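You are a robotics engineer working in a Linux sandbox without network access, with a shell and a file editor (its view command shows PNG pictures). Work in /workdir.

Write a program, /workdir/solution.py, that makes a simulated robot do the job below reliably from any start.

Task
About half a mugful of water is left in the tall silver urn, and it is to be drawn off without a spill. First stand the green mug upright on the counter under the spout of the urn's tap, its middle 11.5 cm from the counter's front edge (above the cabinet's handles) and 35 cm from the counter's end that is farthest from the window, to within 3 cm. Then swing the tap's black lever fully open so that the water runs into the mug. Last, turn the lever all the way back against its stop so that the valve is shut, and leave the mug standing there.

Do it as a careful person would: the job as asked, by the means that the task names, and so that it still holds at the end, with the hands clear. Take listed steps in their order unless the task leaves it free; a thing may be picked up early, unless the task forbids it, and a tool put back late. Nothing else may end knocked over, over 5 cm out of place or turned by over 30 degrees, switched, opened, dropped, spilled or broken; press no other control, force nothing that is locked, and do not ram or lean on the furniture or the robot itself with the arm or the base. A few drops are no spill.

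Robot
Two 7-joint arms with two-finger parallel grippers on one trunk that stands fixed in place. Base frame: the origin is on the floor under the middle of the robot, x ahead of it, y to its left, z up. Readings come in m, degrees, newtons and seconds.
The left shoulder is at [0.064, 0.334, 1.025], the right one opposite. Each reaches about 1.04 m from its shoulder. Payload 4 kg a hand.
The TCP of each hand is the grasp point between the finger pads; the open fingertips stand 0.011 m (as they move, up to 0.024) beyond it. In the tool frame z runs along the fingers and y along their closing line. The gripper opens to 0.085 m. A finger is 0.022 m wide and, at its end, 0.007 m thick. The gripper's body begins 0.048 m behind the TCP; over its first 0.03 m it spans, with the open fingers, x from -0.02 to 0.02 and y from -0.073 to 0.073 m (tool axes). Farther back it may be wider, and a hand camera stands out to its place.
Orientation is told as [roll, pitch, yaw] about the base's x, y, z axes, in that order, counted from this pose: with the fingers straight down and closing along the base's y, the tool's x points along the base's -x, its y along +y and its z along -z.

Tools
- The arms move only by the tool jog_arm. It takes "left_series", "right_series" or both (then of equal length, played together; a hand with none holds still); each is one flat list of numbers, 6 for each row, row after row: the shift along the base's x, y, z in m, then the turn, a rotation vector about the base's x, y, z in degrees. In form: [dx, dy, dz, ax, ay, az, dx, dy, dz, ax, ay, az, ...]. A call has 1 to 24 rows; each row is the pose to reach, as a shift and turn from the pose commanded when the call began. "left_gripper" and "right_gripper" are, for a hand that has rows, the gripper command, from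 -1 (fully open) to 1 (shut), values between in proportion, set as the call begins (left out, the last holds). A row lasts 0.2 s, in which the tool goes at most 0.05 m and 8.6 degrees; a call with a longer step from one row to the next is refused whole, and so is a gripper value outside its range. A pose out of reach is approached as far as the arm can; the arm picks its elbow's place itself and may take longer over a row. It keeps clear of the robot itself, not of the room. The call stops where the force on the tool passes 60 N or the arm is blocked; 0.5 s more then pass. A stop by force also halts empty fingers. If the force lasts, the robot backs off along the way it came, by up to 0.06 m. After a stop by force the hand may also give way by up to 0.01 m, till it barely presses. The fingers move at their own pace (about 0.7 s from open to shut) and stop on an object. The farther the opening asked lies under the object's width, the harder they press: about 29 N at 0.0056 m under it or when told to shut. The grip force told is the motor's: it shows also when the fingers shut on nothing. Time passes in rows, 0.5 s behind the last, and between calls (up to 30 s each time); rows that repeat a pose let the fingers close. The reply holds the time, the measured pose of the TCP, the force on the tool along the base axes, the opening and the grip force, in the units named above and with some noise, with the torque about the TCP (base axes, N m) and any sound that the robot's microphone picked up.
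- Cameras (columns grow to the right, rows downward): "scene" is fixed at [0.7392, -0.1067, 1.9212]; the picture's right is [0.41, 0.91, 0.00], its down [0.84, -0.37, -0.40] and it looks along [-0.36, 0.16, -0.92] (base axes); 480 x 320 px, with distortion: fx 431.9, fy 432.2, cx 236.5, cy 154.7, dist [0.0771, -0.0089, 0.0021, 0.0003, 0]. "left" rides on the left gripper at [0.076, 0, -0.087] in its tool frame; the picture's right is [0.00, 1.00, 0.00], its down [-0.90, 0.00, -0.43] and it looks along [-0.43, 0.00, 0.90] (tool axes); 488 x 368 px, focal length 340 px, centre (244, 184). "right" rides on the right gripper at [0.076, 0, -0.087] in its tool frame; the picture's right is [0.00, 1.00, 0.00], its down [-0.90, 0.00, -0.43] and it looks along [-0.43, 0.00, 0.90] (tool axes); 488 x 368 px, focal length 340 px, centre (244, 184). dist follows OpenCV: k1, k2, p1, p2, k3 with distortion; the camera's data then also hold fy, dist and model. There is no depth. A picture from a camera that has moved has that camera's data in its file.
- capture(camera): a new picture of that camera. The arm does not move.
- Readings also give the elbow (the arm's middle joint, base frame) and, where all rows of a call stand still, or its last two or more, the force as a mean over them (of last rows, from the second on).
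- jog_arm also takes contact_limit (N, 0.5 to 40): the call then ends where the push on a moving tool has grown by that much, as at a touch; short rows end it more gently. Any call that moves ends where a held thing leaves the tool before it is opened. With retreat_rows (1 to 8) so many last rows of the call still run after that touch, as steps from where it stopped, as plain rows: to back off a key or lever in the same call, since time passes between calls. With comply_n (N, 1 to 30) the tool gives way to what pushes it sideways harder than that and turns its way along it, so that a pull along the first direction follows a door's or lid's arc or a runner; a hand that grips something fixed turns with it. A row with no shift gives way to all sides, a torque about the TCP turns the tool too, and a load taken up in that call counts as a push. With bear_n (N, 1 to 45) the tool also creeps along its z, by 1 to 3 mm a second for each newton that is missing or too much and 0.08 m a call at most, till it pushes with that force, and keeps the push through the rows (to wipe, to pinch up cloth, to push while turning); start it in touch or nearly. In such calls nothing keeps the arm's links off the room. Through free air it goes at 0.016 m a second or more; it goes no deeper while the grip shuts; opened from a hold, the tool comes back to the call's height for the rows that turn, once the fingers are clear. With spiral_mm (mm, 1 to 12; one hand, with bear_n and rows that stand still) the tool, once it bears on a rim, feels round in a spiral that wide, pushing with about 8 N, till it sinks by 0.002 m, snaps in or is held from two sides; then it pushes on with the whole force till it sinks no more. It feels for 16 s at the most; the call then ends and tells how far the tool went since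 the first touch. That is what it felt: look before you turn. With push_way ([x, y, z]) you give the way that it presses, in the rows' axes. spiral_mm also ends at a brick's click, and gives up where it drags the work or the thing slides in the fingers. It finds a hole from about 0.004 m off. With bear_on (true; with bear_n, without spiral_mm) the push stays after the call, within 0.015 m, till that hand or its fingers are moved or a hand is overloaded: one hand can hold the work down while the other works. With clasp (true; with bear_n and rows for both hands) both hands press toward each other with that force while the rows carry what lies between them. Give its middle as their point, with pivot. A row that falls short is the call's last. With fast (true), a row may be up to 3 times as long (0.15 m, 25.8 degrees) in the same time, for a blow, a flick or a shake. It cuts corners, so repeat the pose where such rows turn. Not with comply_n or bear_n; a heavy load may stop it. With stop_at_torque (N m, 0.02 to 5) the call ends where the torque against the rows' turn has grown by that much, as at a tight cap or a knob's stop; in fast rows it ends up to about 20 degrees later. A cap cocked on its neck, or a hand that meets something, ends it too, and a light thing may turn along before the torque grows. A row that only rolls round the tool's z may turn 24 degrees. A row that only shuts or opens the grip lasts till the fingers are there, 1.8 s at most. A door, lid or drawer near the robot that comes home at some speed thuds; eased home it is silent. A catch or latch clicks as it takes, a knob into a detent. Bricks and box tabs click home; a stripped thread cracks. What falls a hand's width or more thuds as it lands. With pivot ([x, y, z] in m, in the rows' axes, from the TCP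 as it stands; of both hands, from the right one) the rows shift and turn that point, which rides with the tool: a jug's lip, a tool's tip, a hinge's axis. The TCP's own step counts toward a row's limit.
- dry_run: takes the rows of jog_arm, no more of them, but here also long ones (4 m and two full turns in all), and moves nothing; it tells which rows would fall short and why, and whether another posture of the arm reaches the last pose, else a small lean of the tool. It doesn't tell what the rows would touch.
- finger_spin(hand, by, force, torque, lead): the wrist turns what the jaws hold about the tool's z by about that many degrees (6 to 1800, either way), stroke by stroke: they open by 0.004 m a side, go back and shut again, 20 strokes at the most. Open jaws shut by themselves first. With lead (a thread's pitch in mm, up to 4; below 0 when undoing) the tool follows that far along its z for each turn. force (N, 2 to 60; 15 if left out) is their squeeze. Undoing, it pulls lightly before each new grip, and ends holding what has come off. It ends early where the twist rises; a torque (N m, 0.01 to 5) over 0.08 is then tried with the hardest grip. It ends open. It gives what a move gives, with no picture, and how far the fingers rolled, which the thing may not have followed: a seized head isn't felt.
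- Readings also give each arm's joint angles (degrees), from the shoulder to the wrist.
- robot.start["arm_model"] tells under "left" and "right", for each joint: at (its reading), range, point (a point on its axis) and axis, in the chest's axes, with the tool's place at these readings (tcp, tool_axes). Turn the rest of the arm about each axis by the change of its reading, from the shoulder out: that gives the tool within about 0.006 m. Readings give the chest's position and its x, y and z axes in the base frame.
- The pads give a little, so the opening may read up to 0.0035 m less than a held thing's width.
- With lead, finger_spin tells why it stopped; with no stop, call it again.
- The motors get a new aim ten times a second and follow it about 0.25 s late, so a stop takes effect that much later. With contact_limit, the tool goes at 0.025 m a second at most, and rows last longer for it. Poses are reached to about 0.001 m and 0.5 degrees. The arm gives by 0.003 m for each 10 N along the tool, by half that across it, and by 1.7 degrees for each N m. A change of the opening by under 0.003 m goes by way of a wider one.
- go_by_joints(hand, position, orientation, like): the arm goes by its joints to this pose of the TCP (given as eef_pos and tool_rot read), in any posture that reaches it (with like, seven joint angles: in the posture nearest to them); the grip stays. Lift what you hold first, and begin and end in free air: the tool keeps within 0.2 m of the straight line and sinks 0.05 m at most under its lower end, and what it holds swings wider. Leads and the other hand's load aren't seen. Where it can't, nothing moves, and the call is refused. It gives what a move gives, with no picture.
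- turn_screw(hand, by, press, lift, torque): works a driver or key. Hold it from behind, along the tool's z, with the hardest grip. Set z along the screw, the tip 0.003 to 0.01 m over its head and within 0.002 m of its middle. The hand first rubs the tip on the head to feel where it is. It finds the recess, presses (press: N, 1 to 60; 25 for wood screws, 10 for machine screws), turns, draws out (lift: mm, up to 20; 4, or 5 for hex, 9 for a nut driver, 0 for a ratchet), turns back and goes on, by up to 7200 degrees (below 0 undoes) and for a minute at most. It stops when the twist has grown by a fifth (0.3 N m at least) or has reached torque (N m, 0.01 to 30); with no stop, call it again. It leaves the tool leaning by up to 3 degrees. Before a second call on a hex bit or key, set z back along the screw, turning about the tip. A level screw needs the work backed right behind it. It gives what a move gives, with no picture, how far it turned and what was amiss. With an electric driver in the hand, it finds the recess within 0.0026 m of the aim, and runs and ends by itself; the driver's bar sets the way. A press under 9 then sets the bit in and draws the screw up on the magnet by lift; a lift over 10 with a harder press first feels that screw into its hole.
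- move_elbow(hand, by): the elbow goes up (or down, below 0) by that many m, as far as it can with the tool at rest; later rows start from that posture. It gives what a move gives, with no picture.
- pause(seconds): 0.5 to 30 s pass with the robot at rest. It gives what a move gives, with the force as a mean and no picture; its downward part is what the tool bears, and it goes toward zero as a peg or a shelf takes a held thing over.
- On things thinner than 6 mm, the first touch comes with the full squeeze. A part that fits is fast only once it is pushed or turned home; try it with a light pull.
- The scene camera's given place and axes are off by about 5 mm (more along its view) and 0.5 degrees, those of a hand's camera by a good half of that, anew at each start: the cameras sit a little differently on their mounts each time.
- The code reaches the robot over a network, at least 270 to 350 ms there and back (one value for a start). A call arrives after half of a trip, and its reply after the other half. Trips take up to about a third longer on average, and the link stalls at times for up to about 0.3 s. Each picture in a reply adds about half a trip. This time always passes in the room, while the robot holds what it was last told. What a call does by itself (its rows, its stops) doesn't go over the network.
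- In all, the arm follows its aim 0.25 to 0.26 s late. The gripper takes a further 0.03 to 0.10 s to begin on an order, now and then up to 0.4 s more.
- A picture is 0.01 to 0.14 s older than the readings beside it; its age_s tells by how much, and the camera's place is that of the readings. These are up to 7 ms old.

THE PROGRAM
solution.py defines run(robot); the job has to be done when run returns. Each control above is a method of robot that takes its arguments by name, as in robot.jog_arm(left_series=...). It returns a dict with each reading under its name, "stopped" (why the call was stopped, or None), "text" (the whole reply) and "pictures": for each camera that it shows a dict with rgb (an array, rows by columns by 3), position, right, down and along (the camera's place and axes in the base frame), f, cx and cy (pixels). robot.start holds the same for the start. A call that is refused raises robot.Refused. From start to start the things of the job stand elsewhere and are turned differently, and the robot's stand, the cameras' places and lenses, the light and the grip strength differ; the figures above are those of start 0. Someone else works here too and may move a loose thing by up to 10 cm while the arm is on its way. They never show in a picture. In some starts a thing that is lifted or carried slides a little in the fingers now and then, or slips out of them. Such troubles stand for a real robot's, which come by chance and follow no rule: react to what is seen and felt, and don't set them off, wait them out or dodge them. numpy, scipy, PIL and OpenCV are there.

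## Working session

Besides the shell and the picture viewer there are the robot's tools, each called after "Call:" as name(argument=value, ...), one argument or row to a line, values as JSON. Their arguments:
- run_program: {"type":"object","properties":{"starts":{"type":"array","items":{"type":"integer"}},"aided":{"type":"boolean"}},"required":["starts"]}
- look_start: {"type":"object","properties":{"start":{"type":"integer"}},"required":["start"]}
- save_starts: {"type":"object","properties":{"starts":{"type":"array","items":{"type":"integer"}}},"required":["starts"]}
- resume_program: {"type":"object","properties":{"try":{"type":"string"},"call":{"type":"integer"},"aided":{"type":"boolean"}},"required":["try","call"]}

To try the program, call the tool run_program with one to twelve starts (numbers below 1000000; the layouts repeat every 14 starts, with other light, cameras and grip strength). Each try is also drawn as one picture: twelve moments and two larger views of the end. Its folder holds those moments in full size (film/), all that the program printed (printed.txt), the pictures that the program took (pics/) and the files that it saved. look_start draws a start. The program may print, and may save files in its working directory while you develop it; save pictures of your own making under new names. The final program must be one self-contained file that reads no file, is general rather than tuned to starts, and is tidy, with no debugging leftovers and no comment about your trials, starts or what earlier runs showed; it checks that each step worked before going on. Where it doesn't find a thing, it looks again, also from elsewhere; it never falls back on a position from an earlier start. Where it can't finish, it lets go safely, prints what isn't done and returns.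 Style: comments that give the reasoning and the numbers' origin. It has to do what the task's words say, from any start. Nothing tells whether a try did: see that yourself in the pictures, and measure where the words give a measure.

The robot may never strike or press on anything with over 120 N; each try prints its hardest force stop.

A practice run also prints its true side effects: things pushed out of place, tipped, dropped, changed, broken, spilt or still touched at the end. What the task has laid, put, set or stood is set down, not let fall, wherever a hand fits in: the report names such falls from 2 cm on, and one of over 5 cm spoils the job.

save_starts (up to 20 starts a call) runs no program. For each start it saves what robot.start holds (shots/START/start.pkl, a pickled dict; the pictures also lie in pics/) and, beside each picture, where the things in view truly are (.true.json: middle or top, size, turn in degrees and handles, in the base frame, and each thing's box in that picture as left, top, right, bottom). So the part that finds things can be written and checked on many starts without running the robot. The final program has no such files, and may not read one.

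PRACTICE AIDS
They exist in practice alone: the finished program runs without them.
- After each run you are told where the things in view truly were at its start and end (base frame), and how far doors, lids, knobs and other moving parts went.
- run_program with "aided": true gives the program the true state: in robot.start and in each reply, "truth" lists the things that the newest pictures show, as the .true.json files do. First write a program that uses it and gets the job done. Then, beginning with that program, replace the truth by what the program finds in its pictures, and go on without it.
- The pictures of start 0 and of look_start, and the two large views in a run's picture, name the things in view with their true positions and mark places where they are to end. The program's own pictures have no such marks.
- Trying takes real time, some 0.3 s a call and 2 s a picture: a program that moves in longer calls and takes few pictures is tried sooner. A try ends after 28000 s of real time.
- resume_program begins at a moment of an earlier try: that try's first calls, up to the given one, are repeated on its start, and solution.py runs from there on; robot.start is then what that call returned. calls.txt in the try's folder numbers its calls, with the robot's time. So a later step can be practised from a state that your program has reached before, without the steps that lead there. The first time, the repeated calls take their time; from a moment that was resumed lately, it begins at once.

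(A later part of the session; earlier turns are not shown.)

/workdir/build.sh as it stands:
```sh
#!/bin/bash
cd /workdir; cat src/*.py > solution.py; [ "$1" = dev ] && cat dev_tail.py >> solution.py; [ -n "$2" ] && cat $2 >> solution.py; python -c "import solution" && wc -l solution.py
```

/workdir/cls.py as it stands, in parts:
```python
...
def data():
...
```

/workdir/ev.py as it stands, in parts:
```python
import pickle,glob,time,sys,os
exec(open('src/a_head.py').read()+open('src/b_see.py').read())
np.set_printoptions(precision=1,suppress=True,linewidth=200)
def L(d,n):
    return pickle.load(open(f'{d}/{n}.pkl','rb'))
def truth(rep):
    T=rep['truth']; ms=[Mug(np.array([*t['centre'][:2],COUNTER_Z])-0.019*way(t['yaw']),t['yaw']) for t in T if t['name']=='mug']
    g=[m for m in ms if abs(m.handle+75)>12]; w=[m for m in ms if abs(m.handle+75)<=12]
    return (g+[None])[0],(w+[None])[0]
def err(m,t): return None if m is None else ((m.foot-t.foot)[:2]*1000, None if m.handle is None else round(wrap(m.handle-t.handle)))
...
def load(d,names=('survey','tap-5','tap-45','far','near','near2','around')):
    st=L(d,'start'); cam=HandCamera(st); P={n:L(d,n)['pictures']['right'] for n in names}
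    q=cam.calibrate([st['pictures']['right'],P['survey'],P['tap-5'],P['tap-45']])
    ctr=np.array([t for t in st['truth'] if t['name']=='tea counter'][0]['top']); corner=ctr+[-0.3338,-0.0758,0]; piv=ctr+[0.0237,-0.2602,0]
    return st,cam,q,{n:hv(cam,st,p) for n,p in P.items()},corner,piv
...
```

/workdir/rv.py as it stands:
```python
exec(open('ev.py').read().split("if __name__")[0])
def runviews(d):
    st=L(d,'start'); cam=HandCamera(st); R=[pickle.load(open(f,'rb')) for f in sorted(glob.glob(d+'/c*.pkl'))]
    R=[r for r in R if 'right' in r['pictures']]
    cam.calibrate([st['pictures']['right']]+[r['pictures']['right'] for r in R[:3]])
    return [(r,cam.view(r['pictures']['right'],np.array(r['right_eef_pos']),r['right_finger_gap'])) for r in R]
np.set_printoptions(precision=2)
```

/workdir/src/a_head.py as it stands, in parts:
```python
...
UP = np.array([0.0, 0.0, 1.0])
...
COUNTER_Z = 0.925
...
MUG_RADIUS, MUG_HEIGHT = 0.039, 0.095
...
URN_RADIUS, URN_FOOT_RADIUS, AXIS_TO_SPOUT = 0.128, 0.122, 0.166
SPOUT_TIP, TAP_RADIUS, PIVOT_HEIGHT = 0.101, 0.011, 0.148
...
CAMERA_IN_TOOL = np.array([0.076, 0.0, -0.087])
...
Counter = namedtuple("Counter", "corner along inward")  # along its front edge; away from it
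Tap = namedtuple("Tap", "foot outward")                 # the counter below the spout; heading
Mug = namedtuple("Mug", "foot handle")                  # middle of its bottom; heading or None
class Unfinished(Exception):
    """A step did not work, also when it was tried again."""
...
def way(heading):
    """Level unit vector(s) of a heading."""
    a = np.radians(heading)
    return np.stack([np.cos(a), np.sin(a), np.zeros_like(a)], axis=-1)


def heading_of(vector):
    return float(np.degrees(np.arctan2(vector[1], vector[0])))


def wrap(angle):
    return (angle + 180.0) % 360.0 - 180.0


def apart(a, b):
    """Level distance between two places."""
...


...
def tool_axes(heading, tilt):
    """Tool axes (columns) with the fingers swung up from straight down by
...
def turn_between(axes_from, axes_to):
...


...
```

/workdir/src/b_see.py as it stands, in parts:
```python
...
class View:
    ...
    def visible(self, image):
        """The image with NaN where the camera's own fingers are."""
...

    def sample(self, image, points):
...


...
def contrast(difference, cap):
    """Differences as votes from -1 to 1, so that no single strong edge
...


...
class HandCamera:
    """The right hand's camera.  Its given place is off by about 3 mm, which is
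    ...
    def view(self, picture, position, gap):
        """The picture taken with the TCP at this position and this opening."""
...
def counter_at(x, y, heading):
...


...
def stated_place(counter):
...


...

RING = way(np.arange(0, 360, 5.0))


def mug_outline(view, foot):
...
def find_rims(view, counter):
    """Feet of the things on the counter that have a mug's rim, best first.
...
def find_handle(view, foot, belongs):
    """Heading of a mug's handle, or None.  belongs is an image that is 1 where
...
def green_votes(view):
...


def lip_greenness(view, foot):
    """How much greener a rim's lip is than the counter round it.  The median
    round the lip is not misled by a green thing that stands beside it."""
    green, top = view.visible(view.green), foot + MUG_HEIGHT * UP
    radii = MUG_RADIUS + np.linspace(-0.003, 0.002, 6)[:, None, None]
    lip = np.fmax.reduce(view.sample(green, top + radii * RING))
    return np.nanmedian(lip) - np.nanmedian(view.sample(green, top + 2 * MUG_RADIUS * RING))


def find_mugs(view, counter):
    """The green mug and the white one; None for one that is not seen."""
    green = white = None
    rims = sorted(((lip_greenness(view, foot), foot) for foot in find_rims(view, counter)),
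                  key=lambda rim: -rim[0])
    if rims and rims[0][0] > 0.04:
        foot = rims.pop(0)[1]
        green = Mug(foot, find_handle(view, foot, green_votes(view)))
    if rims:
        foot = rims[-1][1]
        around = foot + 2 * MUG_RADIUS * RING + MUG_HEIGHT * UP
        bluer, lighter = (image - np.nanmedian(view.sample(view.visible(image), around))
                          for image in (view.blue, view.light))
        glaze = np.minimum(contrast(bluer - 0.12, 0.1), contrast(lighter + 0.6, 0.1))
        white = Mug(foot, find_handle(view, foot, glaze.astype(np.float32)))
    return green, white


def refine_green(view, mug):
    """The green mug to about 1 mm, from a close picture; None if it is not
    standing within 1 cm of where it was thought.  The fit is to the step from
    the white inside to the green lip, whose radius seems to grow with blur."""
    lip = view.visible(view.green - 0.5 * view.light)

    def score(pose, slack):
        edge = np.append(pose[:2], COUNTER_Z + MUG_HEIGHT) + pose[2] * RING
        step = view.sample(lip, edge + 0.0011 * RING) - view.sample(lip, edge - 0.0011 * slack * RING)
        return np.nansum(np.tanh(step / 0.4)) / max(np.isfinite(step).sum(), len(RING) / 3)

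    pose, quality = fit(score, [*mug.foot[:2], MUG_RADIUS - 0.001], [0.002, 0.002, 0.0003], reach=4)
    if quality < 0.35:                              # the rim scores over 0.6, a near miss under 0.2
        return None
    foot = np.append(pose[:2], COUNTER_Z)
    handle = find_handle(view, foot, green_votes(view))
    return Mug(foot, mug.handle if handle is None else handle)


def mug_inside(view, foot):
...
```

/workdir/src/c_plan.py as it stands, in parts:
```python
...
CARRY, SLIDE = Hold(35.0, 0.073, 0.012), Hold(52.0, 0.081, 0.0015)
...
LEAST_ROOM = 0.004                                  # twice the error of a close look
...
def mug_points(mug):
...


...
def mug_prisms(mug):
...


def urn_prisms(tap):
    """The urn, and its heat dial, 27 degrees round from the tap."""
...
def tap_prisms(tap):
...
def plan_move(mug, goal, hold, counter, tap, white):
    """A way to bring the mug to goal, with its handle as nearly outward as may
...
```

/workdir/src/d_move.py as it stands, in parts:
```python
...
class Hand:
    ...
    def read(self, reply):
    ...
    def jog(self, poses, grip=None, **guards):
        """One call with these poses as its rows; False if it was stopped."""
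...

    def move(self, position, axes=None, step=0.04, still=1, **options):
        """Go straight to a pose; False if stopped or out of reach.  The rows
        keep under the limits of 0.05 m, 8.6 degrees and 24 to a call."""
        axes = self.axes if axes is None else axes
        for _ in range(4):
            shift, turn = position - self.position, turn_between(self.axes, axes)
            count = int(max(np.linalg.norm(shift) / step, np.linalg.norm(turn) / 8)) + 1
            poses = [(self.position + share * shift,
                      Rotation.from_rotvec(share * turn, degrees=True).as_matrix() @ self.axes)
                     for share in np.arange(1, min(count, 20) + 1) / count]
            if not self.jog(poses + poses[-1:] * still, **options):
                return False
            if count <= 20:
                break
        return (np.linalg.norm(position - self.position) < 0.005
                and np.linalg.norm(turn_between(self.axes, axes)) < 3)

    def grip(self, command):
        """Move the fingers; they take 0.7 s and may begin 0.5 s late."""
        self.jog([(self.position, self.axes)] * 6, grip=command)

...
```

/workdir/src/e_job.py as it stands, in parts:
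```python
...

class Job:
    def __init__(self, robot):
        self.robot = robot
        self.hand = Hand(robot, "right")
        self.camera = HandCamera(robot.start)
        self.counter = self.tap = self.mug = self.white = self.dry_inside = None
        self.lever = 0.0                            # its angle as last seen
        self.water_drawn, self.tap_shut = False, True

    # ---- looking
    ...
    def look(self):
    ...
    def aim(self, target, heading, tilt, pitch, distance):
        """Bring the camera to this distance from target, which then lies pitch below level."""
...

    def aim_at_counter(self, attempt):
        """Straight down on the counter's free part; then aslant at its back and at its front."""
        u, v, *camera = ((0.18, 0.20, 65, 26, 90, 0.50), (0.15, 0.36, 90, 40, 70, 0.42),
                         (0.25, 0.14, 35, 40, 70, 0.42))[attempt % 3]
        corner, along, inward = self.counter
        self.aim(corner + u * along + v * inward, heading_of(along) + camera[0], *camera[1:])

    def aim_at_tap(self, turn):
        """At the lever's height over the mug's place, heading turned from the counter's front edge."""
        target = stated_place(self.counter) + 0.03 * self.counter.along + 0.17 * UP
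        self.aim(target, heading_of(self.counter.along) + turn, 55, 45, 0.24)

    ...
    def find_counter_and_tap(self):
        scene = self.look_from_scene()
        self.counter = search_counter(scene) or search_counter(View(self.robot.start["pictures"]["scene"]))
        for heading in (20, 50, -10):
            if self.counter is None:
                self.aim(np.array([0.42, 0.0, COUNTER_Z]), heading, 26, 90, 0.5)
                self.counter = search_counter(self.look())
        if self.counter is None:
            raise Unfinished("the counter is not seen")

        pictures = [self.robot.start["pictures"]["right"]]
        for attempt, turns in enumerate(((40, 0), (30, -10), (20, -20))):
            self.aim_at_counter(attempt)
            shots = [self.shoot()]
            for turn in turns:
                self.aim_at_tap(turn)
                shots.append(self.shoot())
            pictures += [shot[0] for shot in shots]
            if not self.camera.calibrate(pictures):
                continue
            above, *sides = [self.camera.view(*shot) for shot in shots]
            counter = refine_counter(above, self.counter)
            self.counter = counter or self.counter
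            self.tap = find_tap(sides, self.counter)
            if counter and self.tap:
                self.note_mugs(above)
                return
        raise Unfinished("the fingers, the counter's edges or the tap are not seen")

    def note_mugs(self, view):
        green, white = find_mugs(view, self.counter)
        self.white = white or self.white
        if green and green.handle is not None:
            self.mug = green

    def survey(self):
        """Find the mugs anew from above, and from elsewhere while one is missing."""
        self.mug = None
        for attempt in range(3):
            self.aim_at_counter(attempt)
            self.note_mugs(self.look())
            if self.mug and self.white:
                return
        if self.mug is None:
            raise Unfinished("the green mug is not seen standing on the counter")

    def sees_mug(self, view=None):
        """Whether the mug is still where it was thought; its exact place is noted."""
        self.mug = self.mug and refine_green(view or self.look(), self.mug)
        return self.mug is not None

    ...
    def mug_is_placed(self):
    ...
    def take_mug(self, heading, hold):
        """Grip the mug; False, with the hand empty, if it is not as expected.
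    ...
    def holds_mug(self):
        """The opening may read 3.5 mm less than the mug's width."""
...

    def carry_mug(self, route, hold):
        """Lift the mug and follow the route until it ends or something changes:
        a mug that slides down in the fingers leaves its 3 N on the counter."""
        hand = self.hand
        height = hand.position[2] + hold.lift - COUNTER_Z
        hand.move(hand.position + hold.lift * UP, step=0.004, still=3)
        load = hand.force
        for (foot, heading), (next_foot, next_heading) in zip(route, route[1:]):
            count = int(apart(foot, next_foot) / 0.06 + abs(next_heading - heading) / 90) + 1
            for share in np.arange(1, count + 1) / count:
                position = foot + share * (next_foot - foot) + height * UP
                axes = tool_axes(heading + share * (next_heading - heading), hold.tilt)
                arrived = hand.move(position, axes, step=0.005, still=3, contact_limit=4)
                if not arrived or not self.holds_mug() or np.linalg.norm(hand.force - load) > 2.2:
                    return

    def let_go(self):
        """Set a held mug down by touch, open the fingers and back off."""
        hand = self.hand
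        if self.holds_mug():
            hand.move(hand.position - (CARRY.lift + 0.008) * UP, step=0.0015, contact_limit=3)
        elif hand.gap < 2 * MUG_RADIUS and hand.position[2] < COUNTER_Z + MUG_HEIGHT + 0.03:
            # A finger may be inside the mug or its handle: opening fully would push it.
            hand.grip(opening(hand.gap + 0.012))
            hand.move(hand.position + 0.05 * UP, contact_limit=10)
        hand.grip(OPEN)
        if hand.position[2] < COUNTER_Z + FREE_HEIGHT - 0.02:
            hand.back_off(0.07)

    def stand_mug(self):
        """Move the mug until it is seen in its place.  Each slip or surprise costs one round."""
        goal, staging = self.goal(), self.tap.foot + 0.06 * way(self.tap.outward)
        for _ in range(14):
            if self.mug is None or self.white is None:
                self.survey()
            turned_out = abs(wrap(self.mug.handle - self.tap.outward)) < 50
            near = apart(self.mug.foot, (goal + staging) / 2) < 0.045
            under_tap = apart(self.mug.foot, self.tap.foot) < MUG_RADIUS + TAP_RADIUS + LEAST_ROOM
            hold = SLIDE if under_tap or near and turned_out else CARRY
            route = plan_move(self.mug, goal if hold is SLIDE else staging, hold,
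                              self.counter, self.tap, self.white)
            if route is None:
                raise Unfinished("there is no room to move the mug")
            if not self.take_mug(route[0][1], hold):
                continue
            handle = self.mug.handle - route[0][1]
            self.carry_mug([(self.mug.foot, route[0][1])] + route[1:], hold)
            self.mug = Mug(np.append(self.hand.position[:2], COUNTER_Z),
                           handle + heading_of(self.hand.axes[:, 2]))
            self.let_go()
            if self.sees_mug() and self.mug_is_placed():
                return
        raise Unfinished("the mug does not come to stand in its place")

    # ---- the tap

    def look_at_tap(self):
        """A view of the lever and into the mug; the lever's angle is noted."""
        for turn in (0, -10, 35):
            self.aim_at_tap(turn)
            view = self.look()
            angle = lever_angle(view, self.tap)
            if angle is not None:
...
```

```bash
cd /workdir && python - <<'EOF'
s=open('src/b_see.py').read()
old=s[s.index("def lip_greenness(view, foot):"):s.index("def refine_green(view, mug):")]
new='''def lip_greenness(view, foot):
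    """Both mugs are white inside, so from above the thin lip tells them apart:
    this is over 0.08 for the green one and under 0.03 for the white one."""
    radii = MUG_RADIUS + np.linspace(-0.003, 0.002, 6)[:, None, None]
    lip = view.sample(view.visible(view.green), foot + MUG_HEIGHT * UP + radii * RING)
    return np.nanmean(np.fmax.reduce(lip))


def find_mugs(view, counter):
    """The green mug and the white one; None for one that is not seen."""
    green = white = None
    feet = sorted(find_rims(view, counter), key=lambda foot: lip_greenness(view, foot))
    if feet and lip_greenness(view, feet[-1]) > GREEN_LIP:
        foot = feet.pop()
        green = Mug(foot, find_handle(view, foot, green_votes(view)))
    if feet:
        around = feet[0] + 2 * MUG_RADIUS * RING + MUG_HEIGHT * UP
        bluer, lighter = (image - np.nanmedian(view.sample(view.visible(image), around))
                          for image in (view.blue, view.light))
        glaze = np.minimum(contrast(bluer - 0.12, 0.1), contrast(lighter + 0.6, 0.1))
        white = Mug(feet[0], find_handle(view, feet[0], glaze.astype(np.float32)))
    return green, white


'''
s=s.replace(old,new)
s=s.replace('''RING = way(np.arange(0, 360, 5.0))
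''','''RING = way(np.arange(0, 360, 5.0))
GREEN_LIP = 0.05                                    # see lip_greenness
''')
s=s.replace('''    if quality < 0.35:                              # the rim scores over 0.6, a near miss under 0.2
        return None
    foot = np.append(pose[:2], COUNTER_Z)
''','''    foot = np.append(pose[:2], COUNTER_Z)
    # The rim scores over 0.6 and a near miss under 0.2.
    if quality < 0.35 or lip_greenness(view, foot) < GREEN_LIP:
        return None
''')
open('src/b_see.py','w').write(s)
EOF
cat > cls2.py <<'EOF'
from cls import *
for d,v,r,c in data():
    G,W=truth(r)
    g,w=find_mugs(v,c)
    print(d[5:],G and err(g,G),W and err(w,W))
EOF
python cls2.py | sed 's/array//g'
cat > stress.py <<'EOF'
import json,sys,time
exec(''.join(open('src/%s.py'%n).read() for n in ('a_head','b_see','c_plan')))
from multiprocessing import Pool
np.set_printoptions(precision=3,suppress=True)
def layout(n):
    T=json.load(open(f'shots/{n}/pics/000_scene.true.json'))['things']
    top=np.array([t for t in T if t['name']=='tea counter'][0]['top']); top[2]=COUNTER_Z
    c=counter_at(*(top+[-0.325,-0.074,0])[:2],-45); tap=Tap(top+[0.0237,-0.2602,0],155.)
    ms=[Mug(np.array([*t['centre'][:2],COUNTER_Z])-0.019*way(t['yaw']),t['yaw']) for t in T if t['name']=='mug']
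    w=min(ms,key=lambda m:apart(m.foot,c.corner+0.09*c.along+0.13*c.inward)+abs(m.handle+75)) 
    g=[m for m in ms if m is not w]
    return c,tap,(g+[None])[0],w
def gap(m,prisms):
    p=mug_points(m); best=9
    for prism in prisms:
        line, offset = (prism.b - prism.a)[:2], p[:, :2] - prism.a[:2]
        share = np.clip(offset @ line / max(line @ line, 1e-9), 0, 1)
        best=min(best,(np.hypot(*(offset - share[:, None] * line).T) - prism.radius).min())
    return best
def case(a):
    n,seed=a; c,tap,g,w=layout(n)
    if g is None: return None
    rng=np.random.default_rng(seed*100+n)
    while True:
        m=Mug(g.foot+rng.uniform(0.02,0.10)*way(rng.uniform(0,360)),g.handle)
        u,v=(m.foot-c.corner)@c.along,(m.foot-c.corner)@c.inward
        if min(u,v)>0.03 and gap(m,mug_prisms(w)+urn_prisms(tap)+tap_prisms(tap))>0.002: break
    m0=m; off=stated_place(c)-tap.foot; goal=tap.foot+off*0.016/np.linalg.norm(off); staging=tap.foot+0.06*way(tap.outward)
    seq=[];t0=time.time()
    for k in range(6):
        turned_out = abs(wrap(m.handle - tap.outward)) < 50
        near = apart(m.foot, (goal + staging) / 2) < 0.045
        under_tap = apart(m.foot, tap.foot) < MUG_RADIUS + TAP_RADIUS + LEAST_ROOM
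        hold = SLIDE if under_tap or near and turned_out else CARRY
        r=plan_move(m,goal if hold is SLIDE else staging,hold,c,tap,w)
        if r is None: seq.append('None'); break
        m=Mug(r[-1][0],m.handle+r[-1][1]-r[0][1]); seq.append(('S' if hold is SLIDE else 'C')+'%d'%wrap(m.handle-tap.outward))
        if hold is SLIDE and abs(wrap(m.handle-tap.outward))<45: break
    return n,seed,round(u,3),round(v,3),m0.handle,round(gap(m0,mug_prisms(w)),3),round(gap(m0,urn_prisms(tap)),3),seq,round(time.time()-t0,1)
if __name__=='__main__':
    for n in range(14):
        c,tap,g,w=layout(n); uv=lambda m: m and (np.array([c.along,c.inward])@(m.foot-c.corner),m.handle)
        print(n,uv(g),uv(w))
    with Pool() as p: R=[r for r in p.map(case,[(n,s) for n in range(14) for s in range(int(sys.argv[1]))],1) if r]
    import collections
    print(collections.Counter(''.join(x[0] for x in r[7]) for r in R), max(r[8] for r in R))
    for r in R:
        if len(r[7])>2 or r[7][-1]=='None': print(*r)
EOF
nproc; time OMP_NUM_THREADS=1 python stress.py 12
```

```text
007_start11 (([-0.81,  0.41]), 1) (([-0.93,  0.3 ]), 3)
007_start12 (([-0.26, -0.58]), 1) (([-0.32,  0.91]), 3)
007_start18 (([-2.47, -2.07]), 1) (([-4.86, -0.55]), 1)
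007_start2 (([1.44, 3.08]), 1) (([1.65, 2.88]), 3)
007_start27 (([ 1.89, -2.25]), -3) (([-5.38, -0.03]), 1)
007_start5 (([-1.87, -0.71]), 1) (([-3.92,  0.64]), 1)
007_start7 (([-1.1 ,  0.08]), 1) (([-4.47,  0.06]), 1)
007_start9 (([-0.35,  1.41]), 1) (([-1.74,  1.57]), 1)
008_start10 (([-2.13, -1.74]), 1) (([-4.23,  0.94]), 1)
008_start13 (([0.83, 3.05]), 1) (([-2.2 ,  1.03]), 1)
008_start4 (([ 0.71, -1.01]), -1) (([-1.68,  2.64]), -1)
008_start8 (([-2.83,  1.38]), 1) (([-2.62,  0.73]), 1)
009_start0 (([ 0.24, -1.76]), -1) (([-2.49,  0.23]), 1)
009_start3 (([-0.49, -0.24]), 1) (([-2.64,  1.47]), 1)
009_start6 (([-0.46, -0.18]), 1) (([-3.52,  2.34]), 1)
009_start9 (([-1.09,  0.03]), 1) (([-1.43,  1.25]), 1)
014_start1 (([-2.  ,  1.43]), 1) (([-1.55,  3.29]), -1)
014_start1 (([-2.31,  2.  ]), 3) (([-0.49,  4.35]), 1)
014_start10 (([-2.88, -1.  ]), 1) (([-4.97, -0.44]), 1)
014_start11 (([-2.61,  0.09]), 3) (([-1.67, -1.08]), 5)
014_start12 (([ 3.24, -1.97]), -3) (([-0.01,  2.71]), 3)
014_start13 (([0.09, 1.67]), 1) (([-2.94,  1.77]), 1)
014_start14 (([-1.88,  0.37]), -1) (([-2.49,  2.35]), -1)
014_start14 (([-3.34,  0.79]), 1) (([-3.55,  1.29]), 1)
014_start14 (([-1.21,  0.79]), -1) (([-0.37,  4.47]), -3)
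014_start2 (([0.69, 1.7 ]), 1) (([1.96, 2.56]), 3)
014_start4 (([2.09, 1.85]), -1) (([-0.31,  3.38]), -3)
014_start4 (([ 5.3 , -0.68]), -6) (([-4.55,  1.25]), 1)
014_start5 (([-2.61,  0.03]), 1) (([-2.55,  3.5 ]), -1)
014_start5 (([-4.07,  1.27]), 3) (([-4.67,  1.38]), 1)
014_start7 (([-0.79,  1.88]), 3) (([-3.09,  2.92]), -1)
014_start8 (([-3.58,  2.12]), 1) (([-3.37,  1.47]), 1)
014_start9 (([-0.03,  1.09]), 1) (([-2.49,  0.19]), 1)
2
0 (array([0.062, 0.348]), -115.0) (array([0.08 , 0.169]), -75.0)
1 (array([0.135, 0.371]), -115.0) (array([0.08 , 0.166]), -75.0)
2 (array([0.064, 0.282]), -115.0) (array([0.08, 0.05]), -75.0)
3 (array([0.11 , 0.283]), -115.0) (array([0.138, 0.132]), -75.0)
4 (array([0.066, 0.313]), -115.0) (array([0.119, 0.132]), -75.0)
5 (array([0.07 , 0.323]), -115.0) (array([0.116, 0.132]), -75.0)
6 (array([0.172, 0.346]), -115.0) (array([0.143, 0.132]), -75.0)
7 (array([0.131, 0.354]), -115.0) (array([0.153, 0.131]), -75.0)
8 (array([0.146, 0.374]), -115.0) (array([0.08 , 0.173]), -75.0)
9 (array([0.112, 0.366]), -115.0) (array([0.167, 0.131]), -75.0)
10 (array([0.215, 0.345]), -115.0) (array([0.158, 0.132]), -75.0)
11 (array([0.094, 0.25 ]), -115.0) (array([0.08 , 0.064]), -75.0)
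12 (array([0.075, 0.381]), -115.0) (array([0.08 , 0.078]), -75.0)
13 (array([0.095, 0.337]), -115.0) (array([0.131, 0.132]), -75.0)
Counter({'CS': 168}) 2.7
real	2m11.349s
user	4m8.723s
sys	0m10.735s
```

```bash
cd /workdir && for s in 14 10; do echo == $s; grep -v " shot " runs/014_start$s/log.txt | sed 's/ J\[[^]]*\]//; s#/stand_mug##; s#/work##; s#/<module>##; s/move\///' | cut -c1-170 | awk '/look_at_tap/{exit} NR>8{print}'; done
```

```text
== 14
   find_tap -> Tap(foot=([ 0.5519, -0.2254,  0.925 ]), outward=(155.625))
   find_mugs -> (Mug(foot=([0.4928, 0.1642, 0.925 ]), handle=-116.0), Mug(foot=([0.3788, 0.0258, 0.925 ]), handle=-74.0))
   plan_move -> [(([0.4928, 0.1642, 0.925 ]), 69.27979799404883), (([0.5627, 0.0266, 0.925 ]), 51.84673845648237), (([ 0.4972, -0.2006,  0.925 ]), -17.885499693783494)]
12 t30 travel/take_mug [0.4643, 0.0938, 1.1075] [0.2, 35.1, -110.6] F[0.0, 0.2, 0.1] gap 0.0853 
   refine_green -> Mug(foot=([0.4938, 0.1614, 0.925 ]), handle=-116.0)
14 t32 take_mug [0.4813, 0.1269, 1.0552] [0.0, 34.9, -110.7] F[-0.1, -0.4, 0.0] gap 0.0853 
   refine_green -> None
16 t35 grip/let_go/take_mug [0.4813, 0.1266, 1.0553] [0.1, 34.9, -110.7] F[-0.23, 0.1, 0.03] gap 0.0853 
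17 t39 back_off/let_go/take_mug [0.4646, 0.0874, 1.1135] [0.1, 34.9, -110.7] F[0.6, -1.1, -0.8] gap 0.0853 
18 t41 travel/aim/aim_at_counter/survey [0.4415, -0.0313, 1.3103] [-0.2, 25.9, -159.9] F[0.4, 0.2, 0.2] gap 0.0853 
   find_mugs -> (Mug(foot=([0.5382, 0.2057, 0.925 ]), handle=-114.0), Mug(foot=([0.3746, 0.0215, 0.925 ]), handle=-70.0))
   plan_move -> [(([0.5382, 0.2057, 0.925 ]), 68.69647302338714), (([0.5627, 0.0266, 0.925 ]), 51.38007847995301), (([ 0.4972, -0.2006,  0.925 ]), -17.885499693783494)]
20 t46 travel/take_mug [0.5138, 0.1318, 1.1092] [0.2, 34.8, -111.2] F[0.2, -0.5, -0.4] gap 0.0853 
21 t49 grip/let_go/take_mug [0.5137, 0.1317, 1.1096] [0.2, 34.9, -111.2] F[-0.26, 0.13, -0.04] gap 0.0853 
22 t51 travel/aim/aim_at_counter/survey [0.4413, -0.0311, 1.3096] [-0.2, 26.0, -159.9] F[0.4, 0.1, 0.3] gap 0.0853 
   find_mugs -> (Mug(foot=([0.5382, 0.2057, 0.925 ]), handle=-114.0), Mug(foot=([0.3799, 0.0268, 0.925 ]), handle=-76.0))
   plan_move -> [(([0.5382, 0.2057, 0.925 ]), 68.69647302338714), (([0.5627, 0.0266, 0.925 ]), 51.38007847995301), (([ 0.4972, -0.2006,  0.925 ]), -17.885499693783494)]
24 t56 travel/take_mug [0.5141, 0.1359, 1.1059] [0.0, 34.9, -111.2] F[0.3, -0.1, -0.3] gap 0.0853 
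   refine_green -> Mug(foot=([0.5407, 0.204 , 0.925 ]), handle=-116.0)
26 t58 take_mug [0.5249, 0.1661, 1.0551] [0.1, 35.0, -111.1] F[-0.1, 0.6, -0.1] gap 0.0853 
   refine_green -> Mug(foot=([0.5402, 0.2045, 0.925 ]), handle=-114.0)
28 t61 take_mug [0.5306, 0.1826, 1.0319] [0.1, 35.0, -111.2] F[0.1, 0.0, -0.4] gap 0.0853 
29 t64 take_mug [0.5408, 0.2056, 0.9956] [0.1, 35.0, -111.1] F[0.3, -0.1, 0.0] gap 0.0853 
   refine_green -> Mug(foot=([0.541 , 0.2045, 0.925 ]), handle=-114.0)
31 t66 grip/take_mug [0.541, 0.2054, 0.9958] [0.2, 35.0, -111.6] F[0.18, 0.13, 0.01] gap 0.0778 
32 t69 carry_mug [0.5408, 0.2057, 1.0082] [0.2, 35.1, -111.6] F[0.09, -0.1, -2.86] gap 0.0778 
33 t72 carry_mug [0.5462, 0.1596, 1.0082] [-0.5, 35.1, -115.7] F[0.09, 0.17, -2.98] gap 0.0778 
34 t75 carry_mug [0.5526, 0.1162, 1.0084] [0.1, 35.0, -120.1] F[0.23, -0.17, -3.04] gap 0.0778 
35 t79 carry_mug [0.5571, 0.0703, 1.0079] [-0.1, 35.0, -124.1] F[0.22, 0.17, -2.87] gap 0.0774 
36 t82 carry_mug [0.5627, 0.0262, 1.0081] [0.2, 34.8, -128.7] F[0.14, 0.08, -2.79] gap 0.0774 
37 t86 carry_mug [0.5486, -0.0193, 1.0082] [0.0, 35.3, -142.1] F[0.24, 0.4, -2.91] gap 0.0774 
38 t89 carry_mug [0.538, -0.0628, 1.0067] [0.0, 34.6, -156.5] F[-0.16, -0.23, -2.92] gap 0.0774 
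39 t92 carry_mug [0.5221, -0.1106, 1.0081] [-0.1, 35.2, -170.1] F[0.16, 0.11, -3.2] gap 0.0774 
40 t96 carry_mug [0.5116, -0.1551, 1.0082] [0.2, 35.0, 176.0] F[-0.28, 0.04, -3.02] gap 0.0774 
41 t99 carry_mug [0.4958, -0.2008, 1.0081] [0.4, 35.2, 162.3] F[0.28, 0.2, -2.63] gap 0.0774 
42 t102 let_go [0.4959, -0.2006, 0.9961] [0.4, 35.1, 162.3] F[0.6, -1.1, -3.4] gap 0.0774 stopped in row 11 (right hand): the force on the tool change
43 t105 grip/let_go [0.496, -0.2007, 0.9961] [-0.2, 35.3, 162.0] F[-0.05, -0.02, -0.28] gap 0.0853 
44 t109 back_off/let_go [0.4592, -0.188, 1.0542] [-0.2, 35.3, 162.0] F[0.6, -0.2, 0.4] gap 0.0853 
   refine_green -> Mug(foot=([ 0.4955, -0.1998,  0.925 ]), handle=160.0)
   plan_move -> [(([ 0.4955, -0.1998,  0.925 ]), -7.725764967887542), (([ 0.5411, -0.2135,  0.925 ]), -10.82873035900607)]
46 t111 rise/travel/take_mug [0.4254, -0.18, 1.1052] [-0.2, 35.3, 162.0] F[0.1, 0.3, 0.1] gap 0.0853 
47 t112 travel/take_mug [0.368, -0.1818, 1.104] [0.5, 51.8, 172.7] F[0.3, -0.1, -0.6] gap 0.0853 
   refine_green -> Mug(foot=([ 0.4955, -0.1993,  0.925 ]), handle=160.0)
49 t114 take_mug [0.4419, -0.1926, 1.0491] [-0.2, 51.9, 172.0] F[-0.7, 0.2, 0.6] gap 0.0853 
   refine_green -> Mug(foot=([ 0.4965, -0.2001,  0.925 ]), handle=160.0)
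51 t117 take_mug [0.4639, -0.1945, 1.0283] [-0.2, 51.9, 172.1] F[0.5, -0.8, -0.4] gap 0.0853 
52 t120 take_mug [0.498, -0.2007, 1.0063] [0.2, 52.2, 172.3] F[-0.4, 0.6, -0.7] gap 0.0853 
   refine_green -> Mug(foot=([ 0.496 , -0.2003,  0.925 ]), handle=160.0)
54 t123 grip/take_mug [0.4978, -0.2005, 1.0066] [0.2, 52.3, 172.3] F[-0.21, 0.22, 0.23] gap 0.0794 
55 t124 carry_mug [0.4979, -0.2006, 1.0078] [0.2, 52.3, 172.3] F[-0.23, 0.24, -2.37] gap 0.0794 
56 t128 carry_mug [0.54, -0.2126, 1.0102] [0.1, 51.9, 169.4] F[0.07, 0.17, -3.13] gap 0.0794 
57 t130 let_go [0.5402, -0.2117, 1.0065] [0.1, 51.9, 169.3] F[0.3, 0.8, -2.8] gap 0.0794 stopped in row 5 (right hand): the force on the tool changed
58 t132 grip/let_go [0.5399, -0.2125, 1.0062] [0.1, 51.9, 169.4] F[0.12, 0.04, -0.29] gap 0.0852 
59 t136 back_off/let_go [0.4859, -0.2013, 1.0475] [0.1, 51.9, 169.4] F[0.6, -0.1, -0.1] gap 0.0852 
   refine_green -> Mug(foot=([ 0.5393, -0.2111,  0.925 ]), handle=156.0)
61 t138 rise/travel/aim/aim_at_tap [0.4124, -0.1876, 1.1048] [0.0, 51.9, 169.3] F[0.1, 0.3, 0.0] gap 0.0852 
== 10
   find_tap -> Tap(foot=([ 0.5511, -0.1542,  0.925 ]), outward=(155.50000000000003))
   find_mugs -> (Mug(foot=([0.5982, 0.1236, 0.925 ]), handle=-114.0), Mug(foot=([0.4054, 0.015 , 0.925 ]), handle=-74.0))
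   plan_move -> [(([0.5982, 0.1236, 0.925 ]), 60.580241156350645), (([0.5638, 0.0111, 0.925 ]), 44.52939325016089), (([ 0.4965, -0.1293,  0.925 ]), -19.673998374598153)]
12 t31 travel/take_mug [0.5614, 0.058, 1.1042] [-0.1, 35.1, -119.6] F[0.4, -0.8, -0.3] gap 0.0849 
   refine_green -> Mug(foot=([0.6005, 0.1223, 0.925 ]), handle=-116.0)
14 t33 take_mug [0.5809, 0.088, 1.0547] [-0.1, 35.0, -119.7] F[0.2, -0.5, 0.7] gap 0.0849 
   refine_green -> Mug(foot=([0.601 , 0.1226, 0.925 ]), handle=-116.0)
16 t36 take_mug [0.589, 0.1035, 1.0321] [-0.1, 35.1, -119.2] F[0.5, 1.0, 0.3] gap 0.0849 
17 t38 take_mug [0.6016, 0.1197, 0.9973] [0.2, 35.0, -119.3] F[0.1, 0.0, 0.7] gap 0.0849 
   refine_green -> Mug(foot=([0.601 , 0.1226, 0.925 ]), handle=-116.0)
19 t41 grip/take_mug [0.6019, 0.1202, 0.9985] [0.1, 35.1, -119.3] F[-0.11, 1.21, 1.8] gap 0.0778 
20 t44 carry_mug [0.6016, 0.1201, 1.0095] [0.0, 35.2, -119.3] F[0.07, 0.09, -3.01] gap 0.0778 
21 t46 carry_mug [0.5883, 0.0857, 1.0102] [0.0, 34.8, -124.8] F[-0.07, -0.24, -2.87] gap 0.0771 
22 t50 carry_mug [0.5755, 0.0485, 1.011] [0.1, 35.1, -130.3] F[-0.17, 0.02, -2.8] gap 0.0771 
23 t53 carry_mug [0.5652, 0.0101, 1.0107] [0.0, 34.9, -135.2] F[0.15, -0.07, -3.0] gap 0.0771 
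24 t56 carry_mug [0.5462, -0.0229, 1.0114] [0.0, 34.8, -151.6] F[-0.09, -0.06, -2.65] gap 0.0771 
25 t59 carry_mug [0.5299, -0.0592, 1.0091] [0.1, 35.2, -167.6] F[0.11, 0.0, -2.89] gap 0.0771 
26 t62 carry_mug [0.5133, -0.0939, 1.0108] [0.3, 35.0, 176.5] F[-0.03, 0.02, -2.61] gap 0.0771 
27 t65 carry_mug [0.4964, -0.1297, 1.0105] [-0.1, 35.1, 160.4] F[0.3, 0.09, -2.89] gap 0.0771 
28 t68 let_go [0.4964, -0.1293, 0.9991] [0.0, 35.1, 160.5] F[-0.9, 0.5, -3.4] gap 0.0771 stopped in row 11 (right hand): the force on the tool change
29 t70 grip/let_go [0.4965, -0.1293, 0.9991] [0.0, 35.1, 160.5] F[0.16, -0.17, -0.18] gap 0.0852 
30 t74 back_off/let_go [0.46, -0.1164, 1.0573] [-0.1, 35.1, 160.5] F[-0.4, -0.1, 0.6] gap 0.0852 
   refine_green -> Mug(foot=([ 0.4981, -0.13  ,  0.925 ]), handle=162.0)
   plan_move -> [(([ 0.4981, -0.13  ,  0.925 ]), -14.82652952263631), (([ 0.5402, -0.1425,  0.925 ]), -18.089990546943543)]
32 t76 rise/travel/take_mug [0.4266, -0.1057, 1.1049] [-0.1, 35.1, 160.5] F[0.0, -1.4, -0.1] gap 0.0852 
33 t78 travel/take_mug [0.377, -0.0972, 1.1048] [-0.2, 52.0, 164.8] F[0.0, 0.5, 0.4] gap 0.0852 
   refine_green -> Mug(foot=([ 0.4981, -0.1297,  0.925 ]), handle=162.0)
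35 t80 take_mug [0.4451, -0.1162, 1.0495] [0.1, 51.9, 165.2] F[0.0, 0.1, 0.1] gap 0.0852 
   refine_green -> Mug(foot=([ 0.4984, -0.1302,  0.925 ]), handle=162.0)
37 t83 take_mug [0.4664, -0.1218, 1.0295] [0.1, 51.9, 165.3] F[0.0, -0.4, 0.4] gap 0.0852 
38 t86 take_mug [0.4988, -0.1303, 1.0056] [0.1, 51.9, 165.3] F[0.4, -0.3, 0.3] gap 0.0852 
   refine_green -> Mug(foot=([ 0.4984, -0.1305,  0.925 ]), handle=162.0)
40 t89 grip/take_mug [0.4986, -0.1298, 1.0061] [-0.4, 52.0, 164.9] F[-0.24, -0.14, 0.15] gap 0.0783 
41 t91 carry_mug [0.4992, -0.13, 1.0062] [-0.2, 51.9, 165.1] F[-0.17, -0.13, -2.35] gap 0.0783 
42 t93 carry_mug [0.5285, -0.1394, 1.0097] [-0.3, 52.1, 162.5] F[-0.2, -0.4, 2.9] gap 0.0783 stopped in row 8 (right hand): the force on the tool changed
43 t95 let_go [0.5285, -0.1393, 1.0097] [-0.3, 52.1, 162.6] F[0.6, -0.1, -0.3] gap 0.0783 stopped in row 3 (right hand): the force on the tool changed
44 t97 grip/let_go [0.5278, -0.1387, 1.01] [-0.3, 52.1, 162.6] F[0.03, 0.08, 0.13] gap 0.0851 
45 t101 back_off/let_go [0.4763, -0.1218, 1.0536] [-0.4, 52.1, 162.6] F[-0.5, 0.3, -0.7] gap 0.0851 
   refine_green -> Mug(foot=([ 0.5235, -0.1374,  0.925 ]), handle=160.0)
   plan_move -> [(([ 0.5235, -0.1374,  0.925 ]), -6.836031107569536), (([ 0.5402, -0.1425,  0.925 ]), -8.089990546943543)]
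47 t103 rise/travel/take_mug [0.4127, -0.1033, 1.1037] [-0.4, 52.1, 162.6] F[0.9, -0.3, 0.7] gap 0.0851 
48 t105 travel/take_mug [0.3979, -0.1219, 1.1053] [0.6, 52.1, 173.3] F[0.7, 0.5, 0.4] gap 0.0851 
   refine_green -> Mug(foot=([ 0.5232, -0.1376,  0.925 ]), handle=160.0)
50 t107 take_mug [0.4695, -0.1327, 1.0484] [-0.5, 51.8, 172.8] F[-1.1, 0.2, 0.0] gap 0.0851 
   refine_green -> Mug(foot=([ 0.5237, -0.1376,  0.925 ]), handle=160.0)
52 t110 take_mug [0.4922, -0.1327, 1.0311] [-0.2, 52.3, 173.1] F[0.2, -0.1, -0.4] gap 0.0851 
53 t112 take_mug [0.5222, -0.1366, 1.0073] [0.5, 52.0, 173.5] F[-0.5, -1.0, -0.4] gap 0.0851 
   refine_green -> Mug(foot=([ 0.5237, -0.1379,  0.925 ]), handle=160.0)
55 t116 grip/take_mug [0.522, -0.137, 1.0075] [0.4, 52.0, 173.4] F[-0.13, -0.19, 0.0] gap 0.0797 
56 t117 carry_mug [0.5222, -0.1371, 1.0077] [0.5, 52.0, 173.5] F[0.47, -0.11, -2.35] gap 0.0797 
57 t120 carry_mug [0.5406, -0.143, 1.0079] [-0.1, 51.8, 171.8] F[0.25, -0.21, -2.81] gap 0.0797 
58 t121 let_go [0.541, -0.1428, 1.0074] [0.1, 51.9, 171.9] F[0.3, 0.5, -0.1] gap 0.0797 stopped in row 4 (right hand): the force on the tool changed
59 t124 grip/let_go [0.541, -0.1428, 1.0074] [0.1, 51.9, 171.9] F[-0.17, -0.07, 0.01] gap 0.0850 
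60 t128 back_off/let_go [0.4853, -0.1348, 1.0518] [0.0, 51.9, 171.9] F[-0.9, -0.2, 0.1] gap 0.0850 
   refine_green -> Mug(foot=([ 0.5428, -0.1425,  0.925 ]), handle=158.0)
62 t130 rise/travel/aim/aim_at_tap [0.4181, -0.1247, 1.1048] [0.0, 51.9, 172.0] F[0.1, 1.1, -0.1] gap 0.0850 
```

```bash
cd /workdir && python - <<'EOF'
s=open('src/d_move.py').read()
old=s[s.index("    def move(self, position"):s.index("    def grip(self, command):")]
new='''    def move(self, position, axes=None, step=0.04, still=1, **options):
        """Go straight to a pose; False if stopped or out of reach.  The rows keep
        under the limits of 0.05 m, 8.6 degrees and 24 to a call; what a call
        leaves undone, the next one does."""
        axes = self.axes if axes is None else axes
        for _ in range(4):
            shift, turn = position - self.position, turn_between(self.axes, axes)
            count = int(max(np.linalg.norm(shift) / step, np.linalg.norm(turn) / 8)) + 1
            poses = [(self.position + share * shift,
                      Rotation.from_rotvec(share * turn, degrees=True).as_matrix() @ self.axes)
                     for share in np.arange(1, min(count, 20) + 1) / count]
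            if not self.jog(poses + poses[-1:] * still, **options):
                return False
            if (count <= 20 and np.linalg.norm(position - self.position) < 0.005
                    and np.linalg.norm(turn_between(self.axes, axes)) < 3):
                return True
        return False

'''
open('src/d_move.py','w').write(s.replace(old,new))

s=open('src/e_job.py').read()
s=s.replace('''            if counter and self.tap:
                self.note_mugs(above)
                return
''','''            if counter and self.tap:
                return
''')
old=s[s.index("    def note_mugs(self, view):"):s.index("    def sees_mug(self, view=None):")]
new='''    def survey(self):
        """Find the mugs anew from above, and from elsewhere while one is missing."""
        self.mug = self.white = None
        for attempt in range(len(COUNTER_VIEWS)):
            self.aim_at_counter(attempt)
            green, white = find_mugs(self.look(), self.counter)
            self.white = white or self.white
            if green and green.handle is not None:
                self.mug = green
            if self.mug and self.white:
                return
        if self.mug is None:
            raise Unfinished("the green mug is not seen standing on the counter")

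'''
s=s.replace(old,new)
old=s[s.index("    def aim_at_counter(self, attempt):"):s.index("    def aim_at_tap(self, turn):")]
new='''    def aim_at_counter(self, attempt):
        u, v, turn, *camera = COUNTER_VIEWS[attempt]
        corner, along, inward = self.counter
        self.aim(corner + u * along + v * inward, heading_of(along) + turn, *camera)

'''
s=s.replace(old,new)
s=s.replace('''class Job:
''','''# Views of the counter's free part: straight down on it, then aslant at its back
# and at its front.  Each is the point looked at (from the corner, along and
# inward), the heading from the front edge, and the tilt, pitch and distance.
COUNTER_VIEWS = ((0.18, 0.20, 65, 26, 90, 0.50), (0.15, 0.36, 90, 40, 70, 0.42),
                 (0.25, 0.14, 35, 40, 70, 0.42))


class Job:
''')
old=s[s.index("    def carry_mug(self, route, hold):"):s.index("    def let_go(self):")]
new='''    def carry_mug(self, route, hold):
        """Lift the mug and follow the route; False if something changed on the
        way.  A mug that slides down in the fingers leaves its 3 N on the counter."""
        hand = self.hand
        height = hand.position[2] + hold.lift - COUNTER_Z
        hand.move(hand.position + hold.lift * UP, step=0.004, still=3)
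        load = hand.force
        for (foot, heading), (next_foot, next_heading) in zip(route, route[1:]):
            count = int(apart(foot, next_foot) / 0.06 + abs(next_heading - heading) / 90) + 1
            for share in np.arange(1, count + 1) / count:
                position = foot + share * (next_foot - foot) + height * UP
                axes = tool_axes(heading + share * (next_heading - heading), hold.tilt)
                arrived = hand.move(position, axes, step=0.005, still=3, contact_limit=4)
                if not arrived or not self.holds_mug() or np.linalg.norm(hand.force - load) > 2.2:
                    return False
        return True

'''
s=s.replace(old,new)
old=s[s.index("    def stand_mug(self):"):s.index("    # ---- the tap")]
new='''    def move_mug(self):
        """One move towards its place: a carry to 6 cm before the spout, where the
        lifted mug is 1 cm clear of the tap, or from about there a slide under it."""
        tap, goal = self.tap, self.goal()
        staging = tap.foot + 0.06 * way(tap.outward)
        turned_out = abs(wrap(self.mug.handle - tap.outward)) < 50
        near = apart(self.mug.foot, (goal + staging) / 2) < 0.045
        under_tap = apart(self.mug.foot, tap.foot) < MUG_RADIUS + TAP_RADIUS + LEAST_ROOM
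        hold = SLIDE if under_tap or near and turned_out else CARRY
        route = plan_move(self.mug, goal if hold is SLIDE else staging, hold, self.counter, tap, self.white)
        if route is None:
            raise Unfinished("there is no room to move the mug")
        heading = route[0][1]
        if not self.take_mug(heading, hold):
            return
        undisturbed = self.carry_mug([(self.mug.foot, heading)] + route[1:], hold)
        self.mug = Mug(np.append(self.hand.position[:2], COUNTER_Z),
                       self.mug.handle + heading_of(self.hand.axes[:, 2]) - heading)
        self.let_go()
        if undisturbed or hold is SLIDE:
            self.sees_mug()
        else:                                       # it may have met something: look all round
            self.mug = None

    def stand_mug(self):
        """Move the mug until it is seen in its place.  Each slip or surprise costs a round."""
        for _ in range(15):
            if self.mug is None:
                self.survey()
            if self.mug_is_placed():
                return
            self.move_mug()
        raise Unfinished("the mug does not come to stand in its place")

'''
s=s.replace(old,new)
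open('src/e_job.py','w').write(s)
EOF
cat > cover.py <<'EOF'
from ev import *
exec(''.join(open('src/%s.py'%n).read() for n in ('c_plan','d_move','e_job')))
st=L('runs/014_start5','start'); cam=HandCamera(st); c=counter_at(0.2039,0.0334,-45); tap=Tap(np.array([0.5517,-0.155,0.925]),155.)
pic0=st['pictures']['right']
def mk(u,v,turn,tilt,pitch,dist):
    h=-45+turn; axes=tool_axes(h,tilt); sight=np.cos(np.radians(pitch))*way(h)-np.sin(np.radians(pitch))*UP
    p=c.corner+u*c.along+v*c.inward-dist*sight-axes@CAMERA_IN_TOOL; A=cam.turn@axes.T
    pic=dict(pic0,right=A[0],down=A[1],along=A[2]); vw=cam.view(pic,p,0.085)
    ax=tap.foot-AXIS_TO_SPOUT*way(tap.outward)
    return vw,p,ax
VS=[mk(*x) for x in COUNTER_VIEWS]
for vw,p,ax in VS: print(p.round(3), 'eye to urn axis',round(apart(vw.eye,ax),3))
print('     '+'    '.join('%2d'%(u*100) for u in np.arange(0.03,0.40,0.04)))
for v in np.arange(0.51,0.02,-0.04):
    row=[]
    for u in np.arange(0.03,0.40,0.04):
        f=c.corner+u*c.along+v*c.inward
        if apart(f,VS[0][2])<URN_RADIUS+MUG_RADIUS-0.005: row.append(' urn '); continue
        s=''
        for vw,p,ax in VS:
            rim=np.isfinite(vw.sample(vw.visible(vw.light),f+MUG_RADIUS*RING+MUG_HEIGHT*UP)).mean()
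            s+=str(min(9,int(rim*10)))
        row.append(' '+s+' ')
    print('%2d '%(v*100),' '.join(row))
print('tap uv',np.array([c.along,c.inward])@(tap.foot-c.corner))
EOF
python cover.py
```

```text
[0.4 0.  1.3] eye to urn axis 0.356
[0.5 0.1 1.2] eye to urn axis 0.388
[ 0.3 -0.   1.2] eye to urn axis 0.418
      3     7    11    15    19    23    27    31    35    39
51   330   430   230   030   030   030   030   030   030   020 
47   970   770   570   470   270   070   070   070   070   030 
43   990   990   990   790   592   492   390   090   090   050 
39   990   990   990   993   995   795   692   490   390   040 
35   990   990   993   995   999   997   994   891   670   440 
31   990   993   995   999   999   999   996   994   970   830 
27   973   995   999   999   999   999   979   975   963   920 
23   763   978   999   999   999   979   969   948   925   urn 
19   622   955   997   999   999   959   929   919   917   urn 
15   710   935   957   959   959   939   919   909   909   urn 
11   903   916   919   919   919   919   809   709   909   urn 
 7   703   907   909   909   909   809   509   509   609   909 
 3   402   505   709   909   909   609   309   009   409   509 
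tap uv [0.4 0.1]
```

```bash
cd /workdir && python - <<'EOF'
s=open('src/e_job.py').read()
old=s[s.index("# Views of the counter's free part"):s.index("class Job:")]
new='''# Views of the counter's free part: straight down on all of it, then aslant at its
# front, its back and its end.  Each is the point looked at (from the corner, along
# and inward), the heading from the front edge, and the tilt, pitch and distance.
COUNTER_VIEWS = ((0.18, 0.20, 65, 26, 90, 0.50), (0.25, 0.14, 35, 40, 70, 0.42),
                 (0.17, 0.43, 90, 40, 70, 0.44), (0.08, 0.17, 90, 20, 85, 0.45))


'''
open('src/e_job.py','w').write(s.replace(old,new))
EOF
sed -i 's/print(p.round(3),/print(p.round(3).tolist(),/' cover.py; python cover.py
cat > t_views.py <<'EOF'

_survey = Job.survey
def _all_views(self):
    for a in range(len(COUNTER_VIEWS)):
        self.aim_at_counter(a); find_mugs(self.look(), self.counter)
    _survey(self)
Job.survey = _all_views
_move_mug = Job.move_mug
def _mm(self):
    _move_mug(self); self.mug = None
Job.move_mug = _mm
EOF
./build.sh dev t_views.py
```

```text
[0.444, 0.037, 1.313] eye to urn axis 0.356
[0.336, -0.019, 1.204] eye to urn axis 0.418
[0.52, 0.109, 1.223] eye to urn axis 0.381
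[0.323, 0.04, 1.266] eye to urn axis 0.457
      3     7    11    15    19    23    27    31    35    39
51   3090   4090   2090   0090   0090   0090   0090   0090   0090   0090 
47   9090   7090   5090   4090   2090   0090   0090   0090   0090   0080 
43   9090   9090   9090   7090   5290   4290   3090   0090   0090   0070 
39   9090   9090   9090   9390   9590   7590   6290   4090   3090   0060 
35   9080   9090   9390   9590   9990   9790   9490   8170   6090   4050 
31   9062   9372   9592   9992   9992   9992   9662   9461   9050   8040 
27   9305   9555   9995   9995   9995   9995   9955   9503   9321   9020 
23   7309   9839   9969   9979   9979   9969   9939   9806   9502   urn 
19   6209   9519   9739   9949   9949   9939   9919   9906   9703   urn 
15   7009   9509   9709   9909   9909   9909   9909   9906   9903   urn 
11   9309   9609   9909   9909   9909   9909   8909   7906   9903   urn 
 7   7309   9709   9909   9909   9908   8907   5908   5907   6903   9900 
 3   4209   5509   7909   9909   9906   6905   3905   0903   4903   5900 
tap uv [0.4 0.1]
1071 solution.py
```

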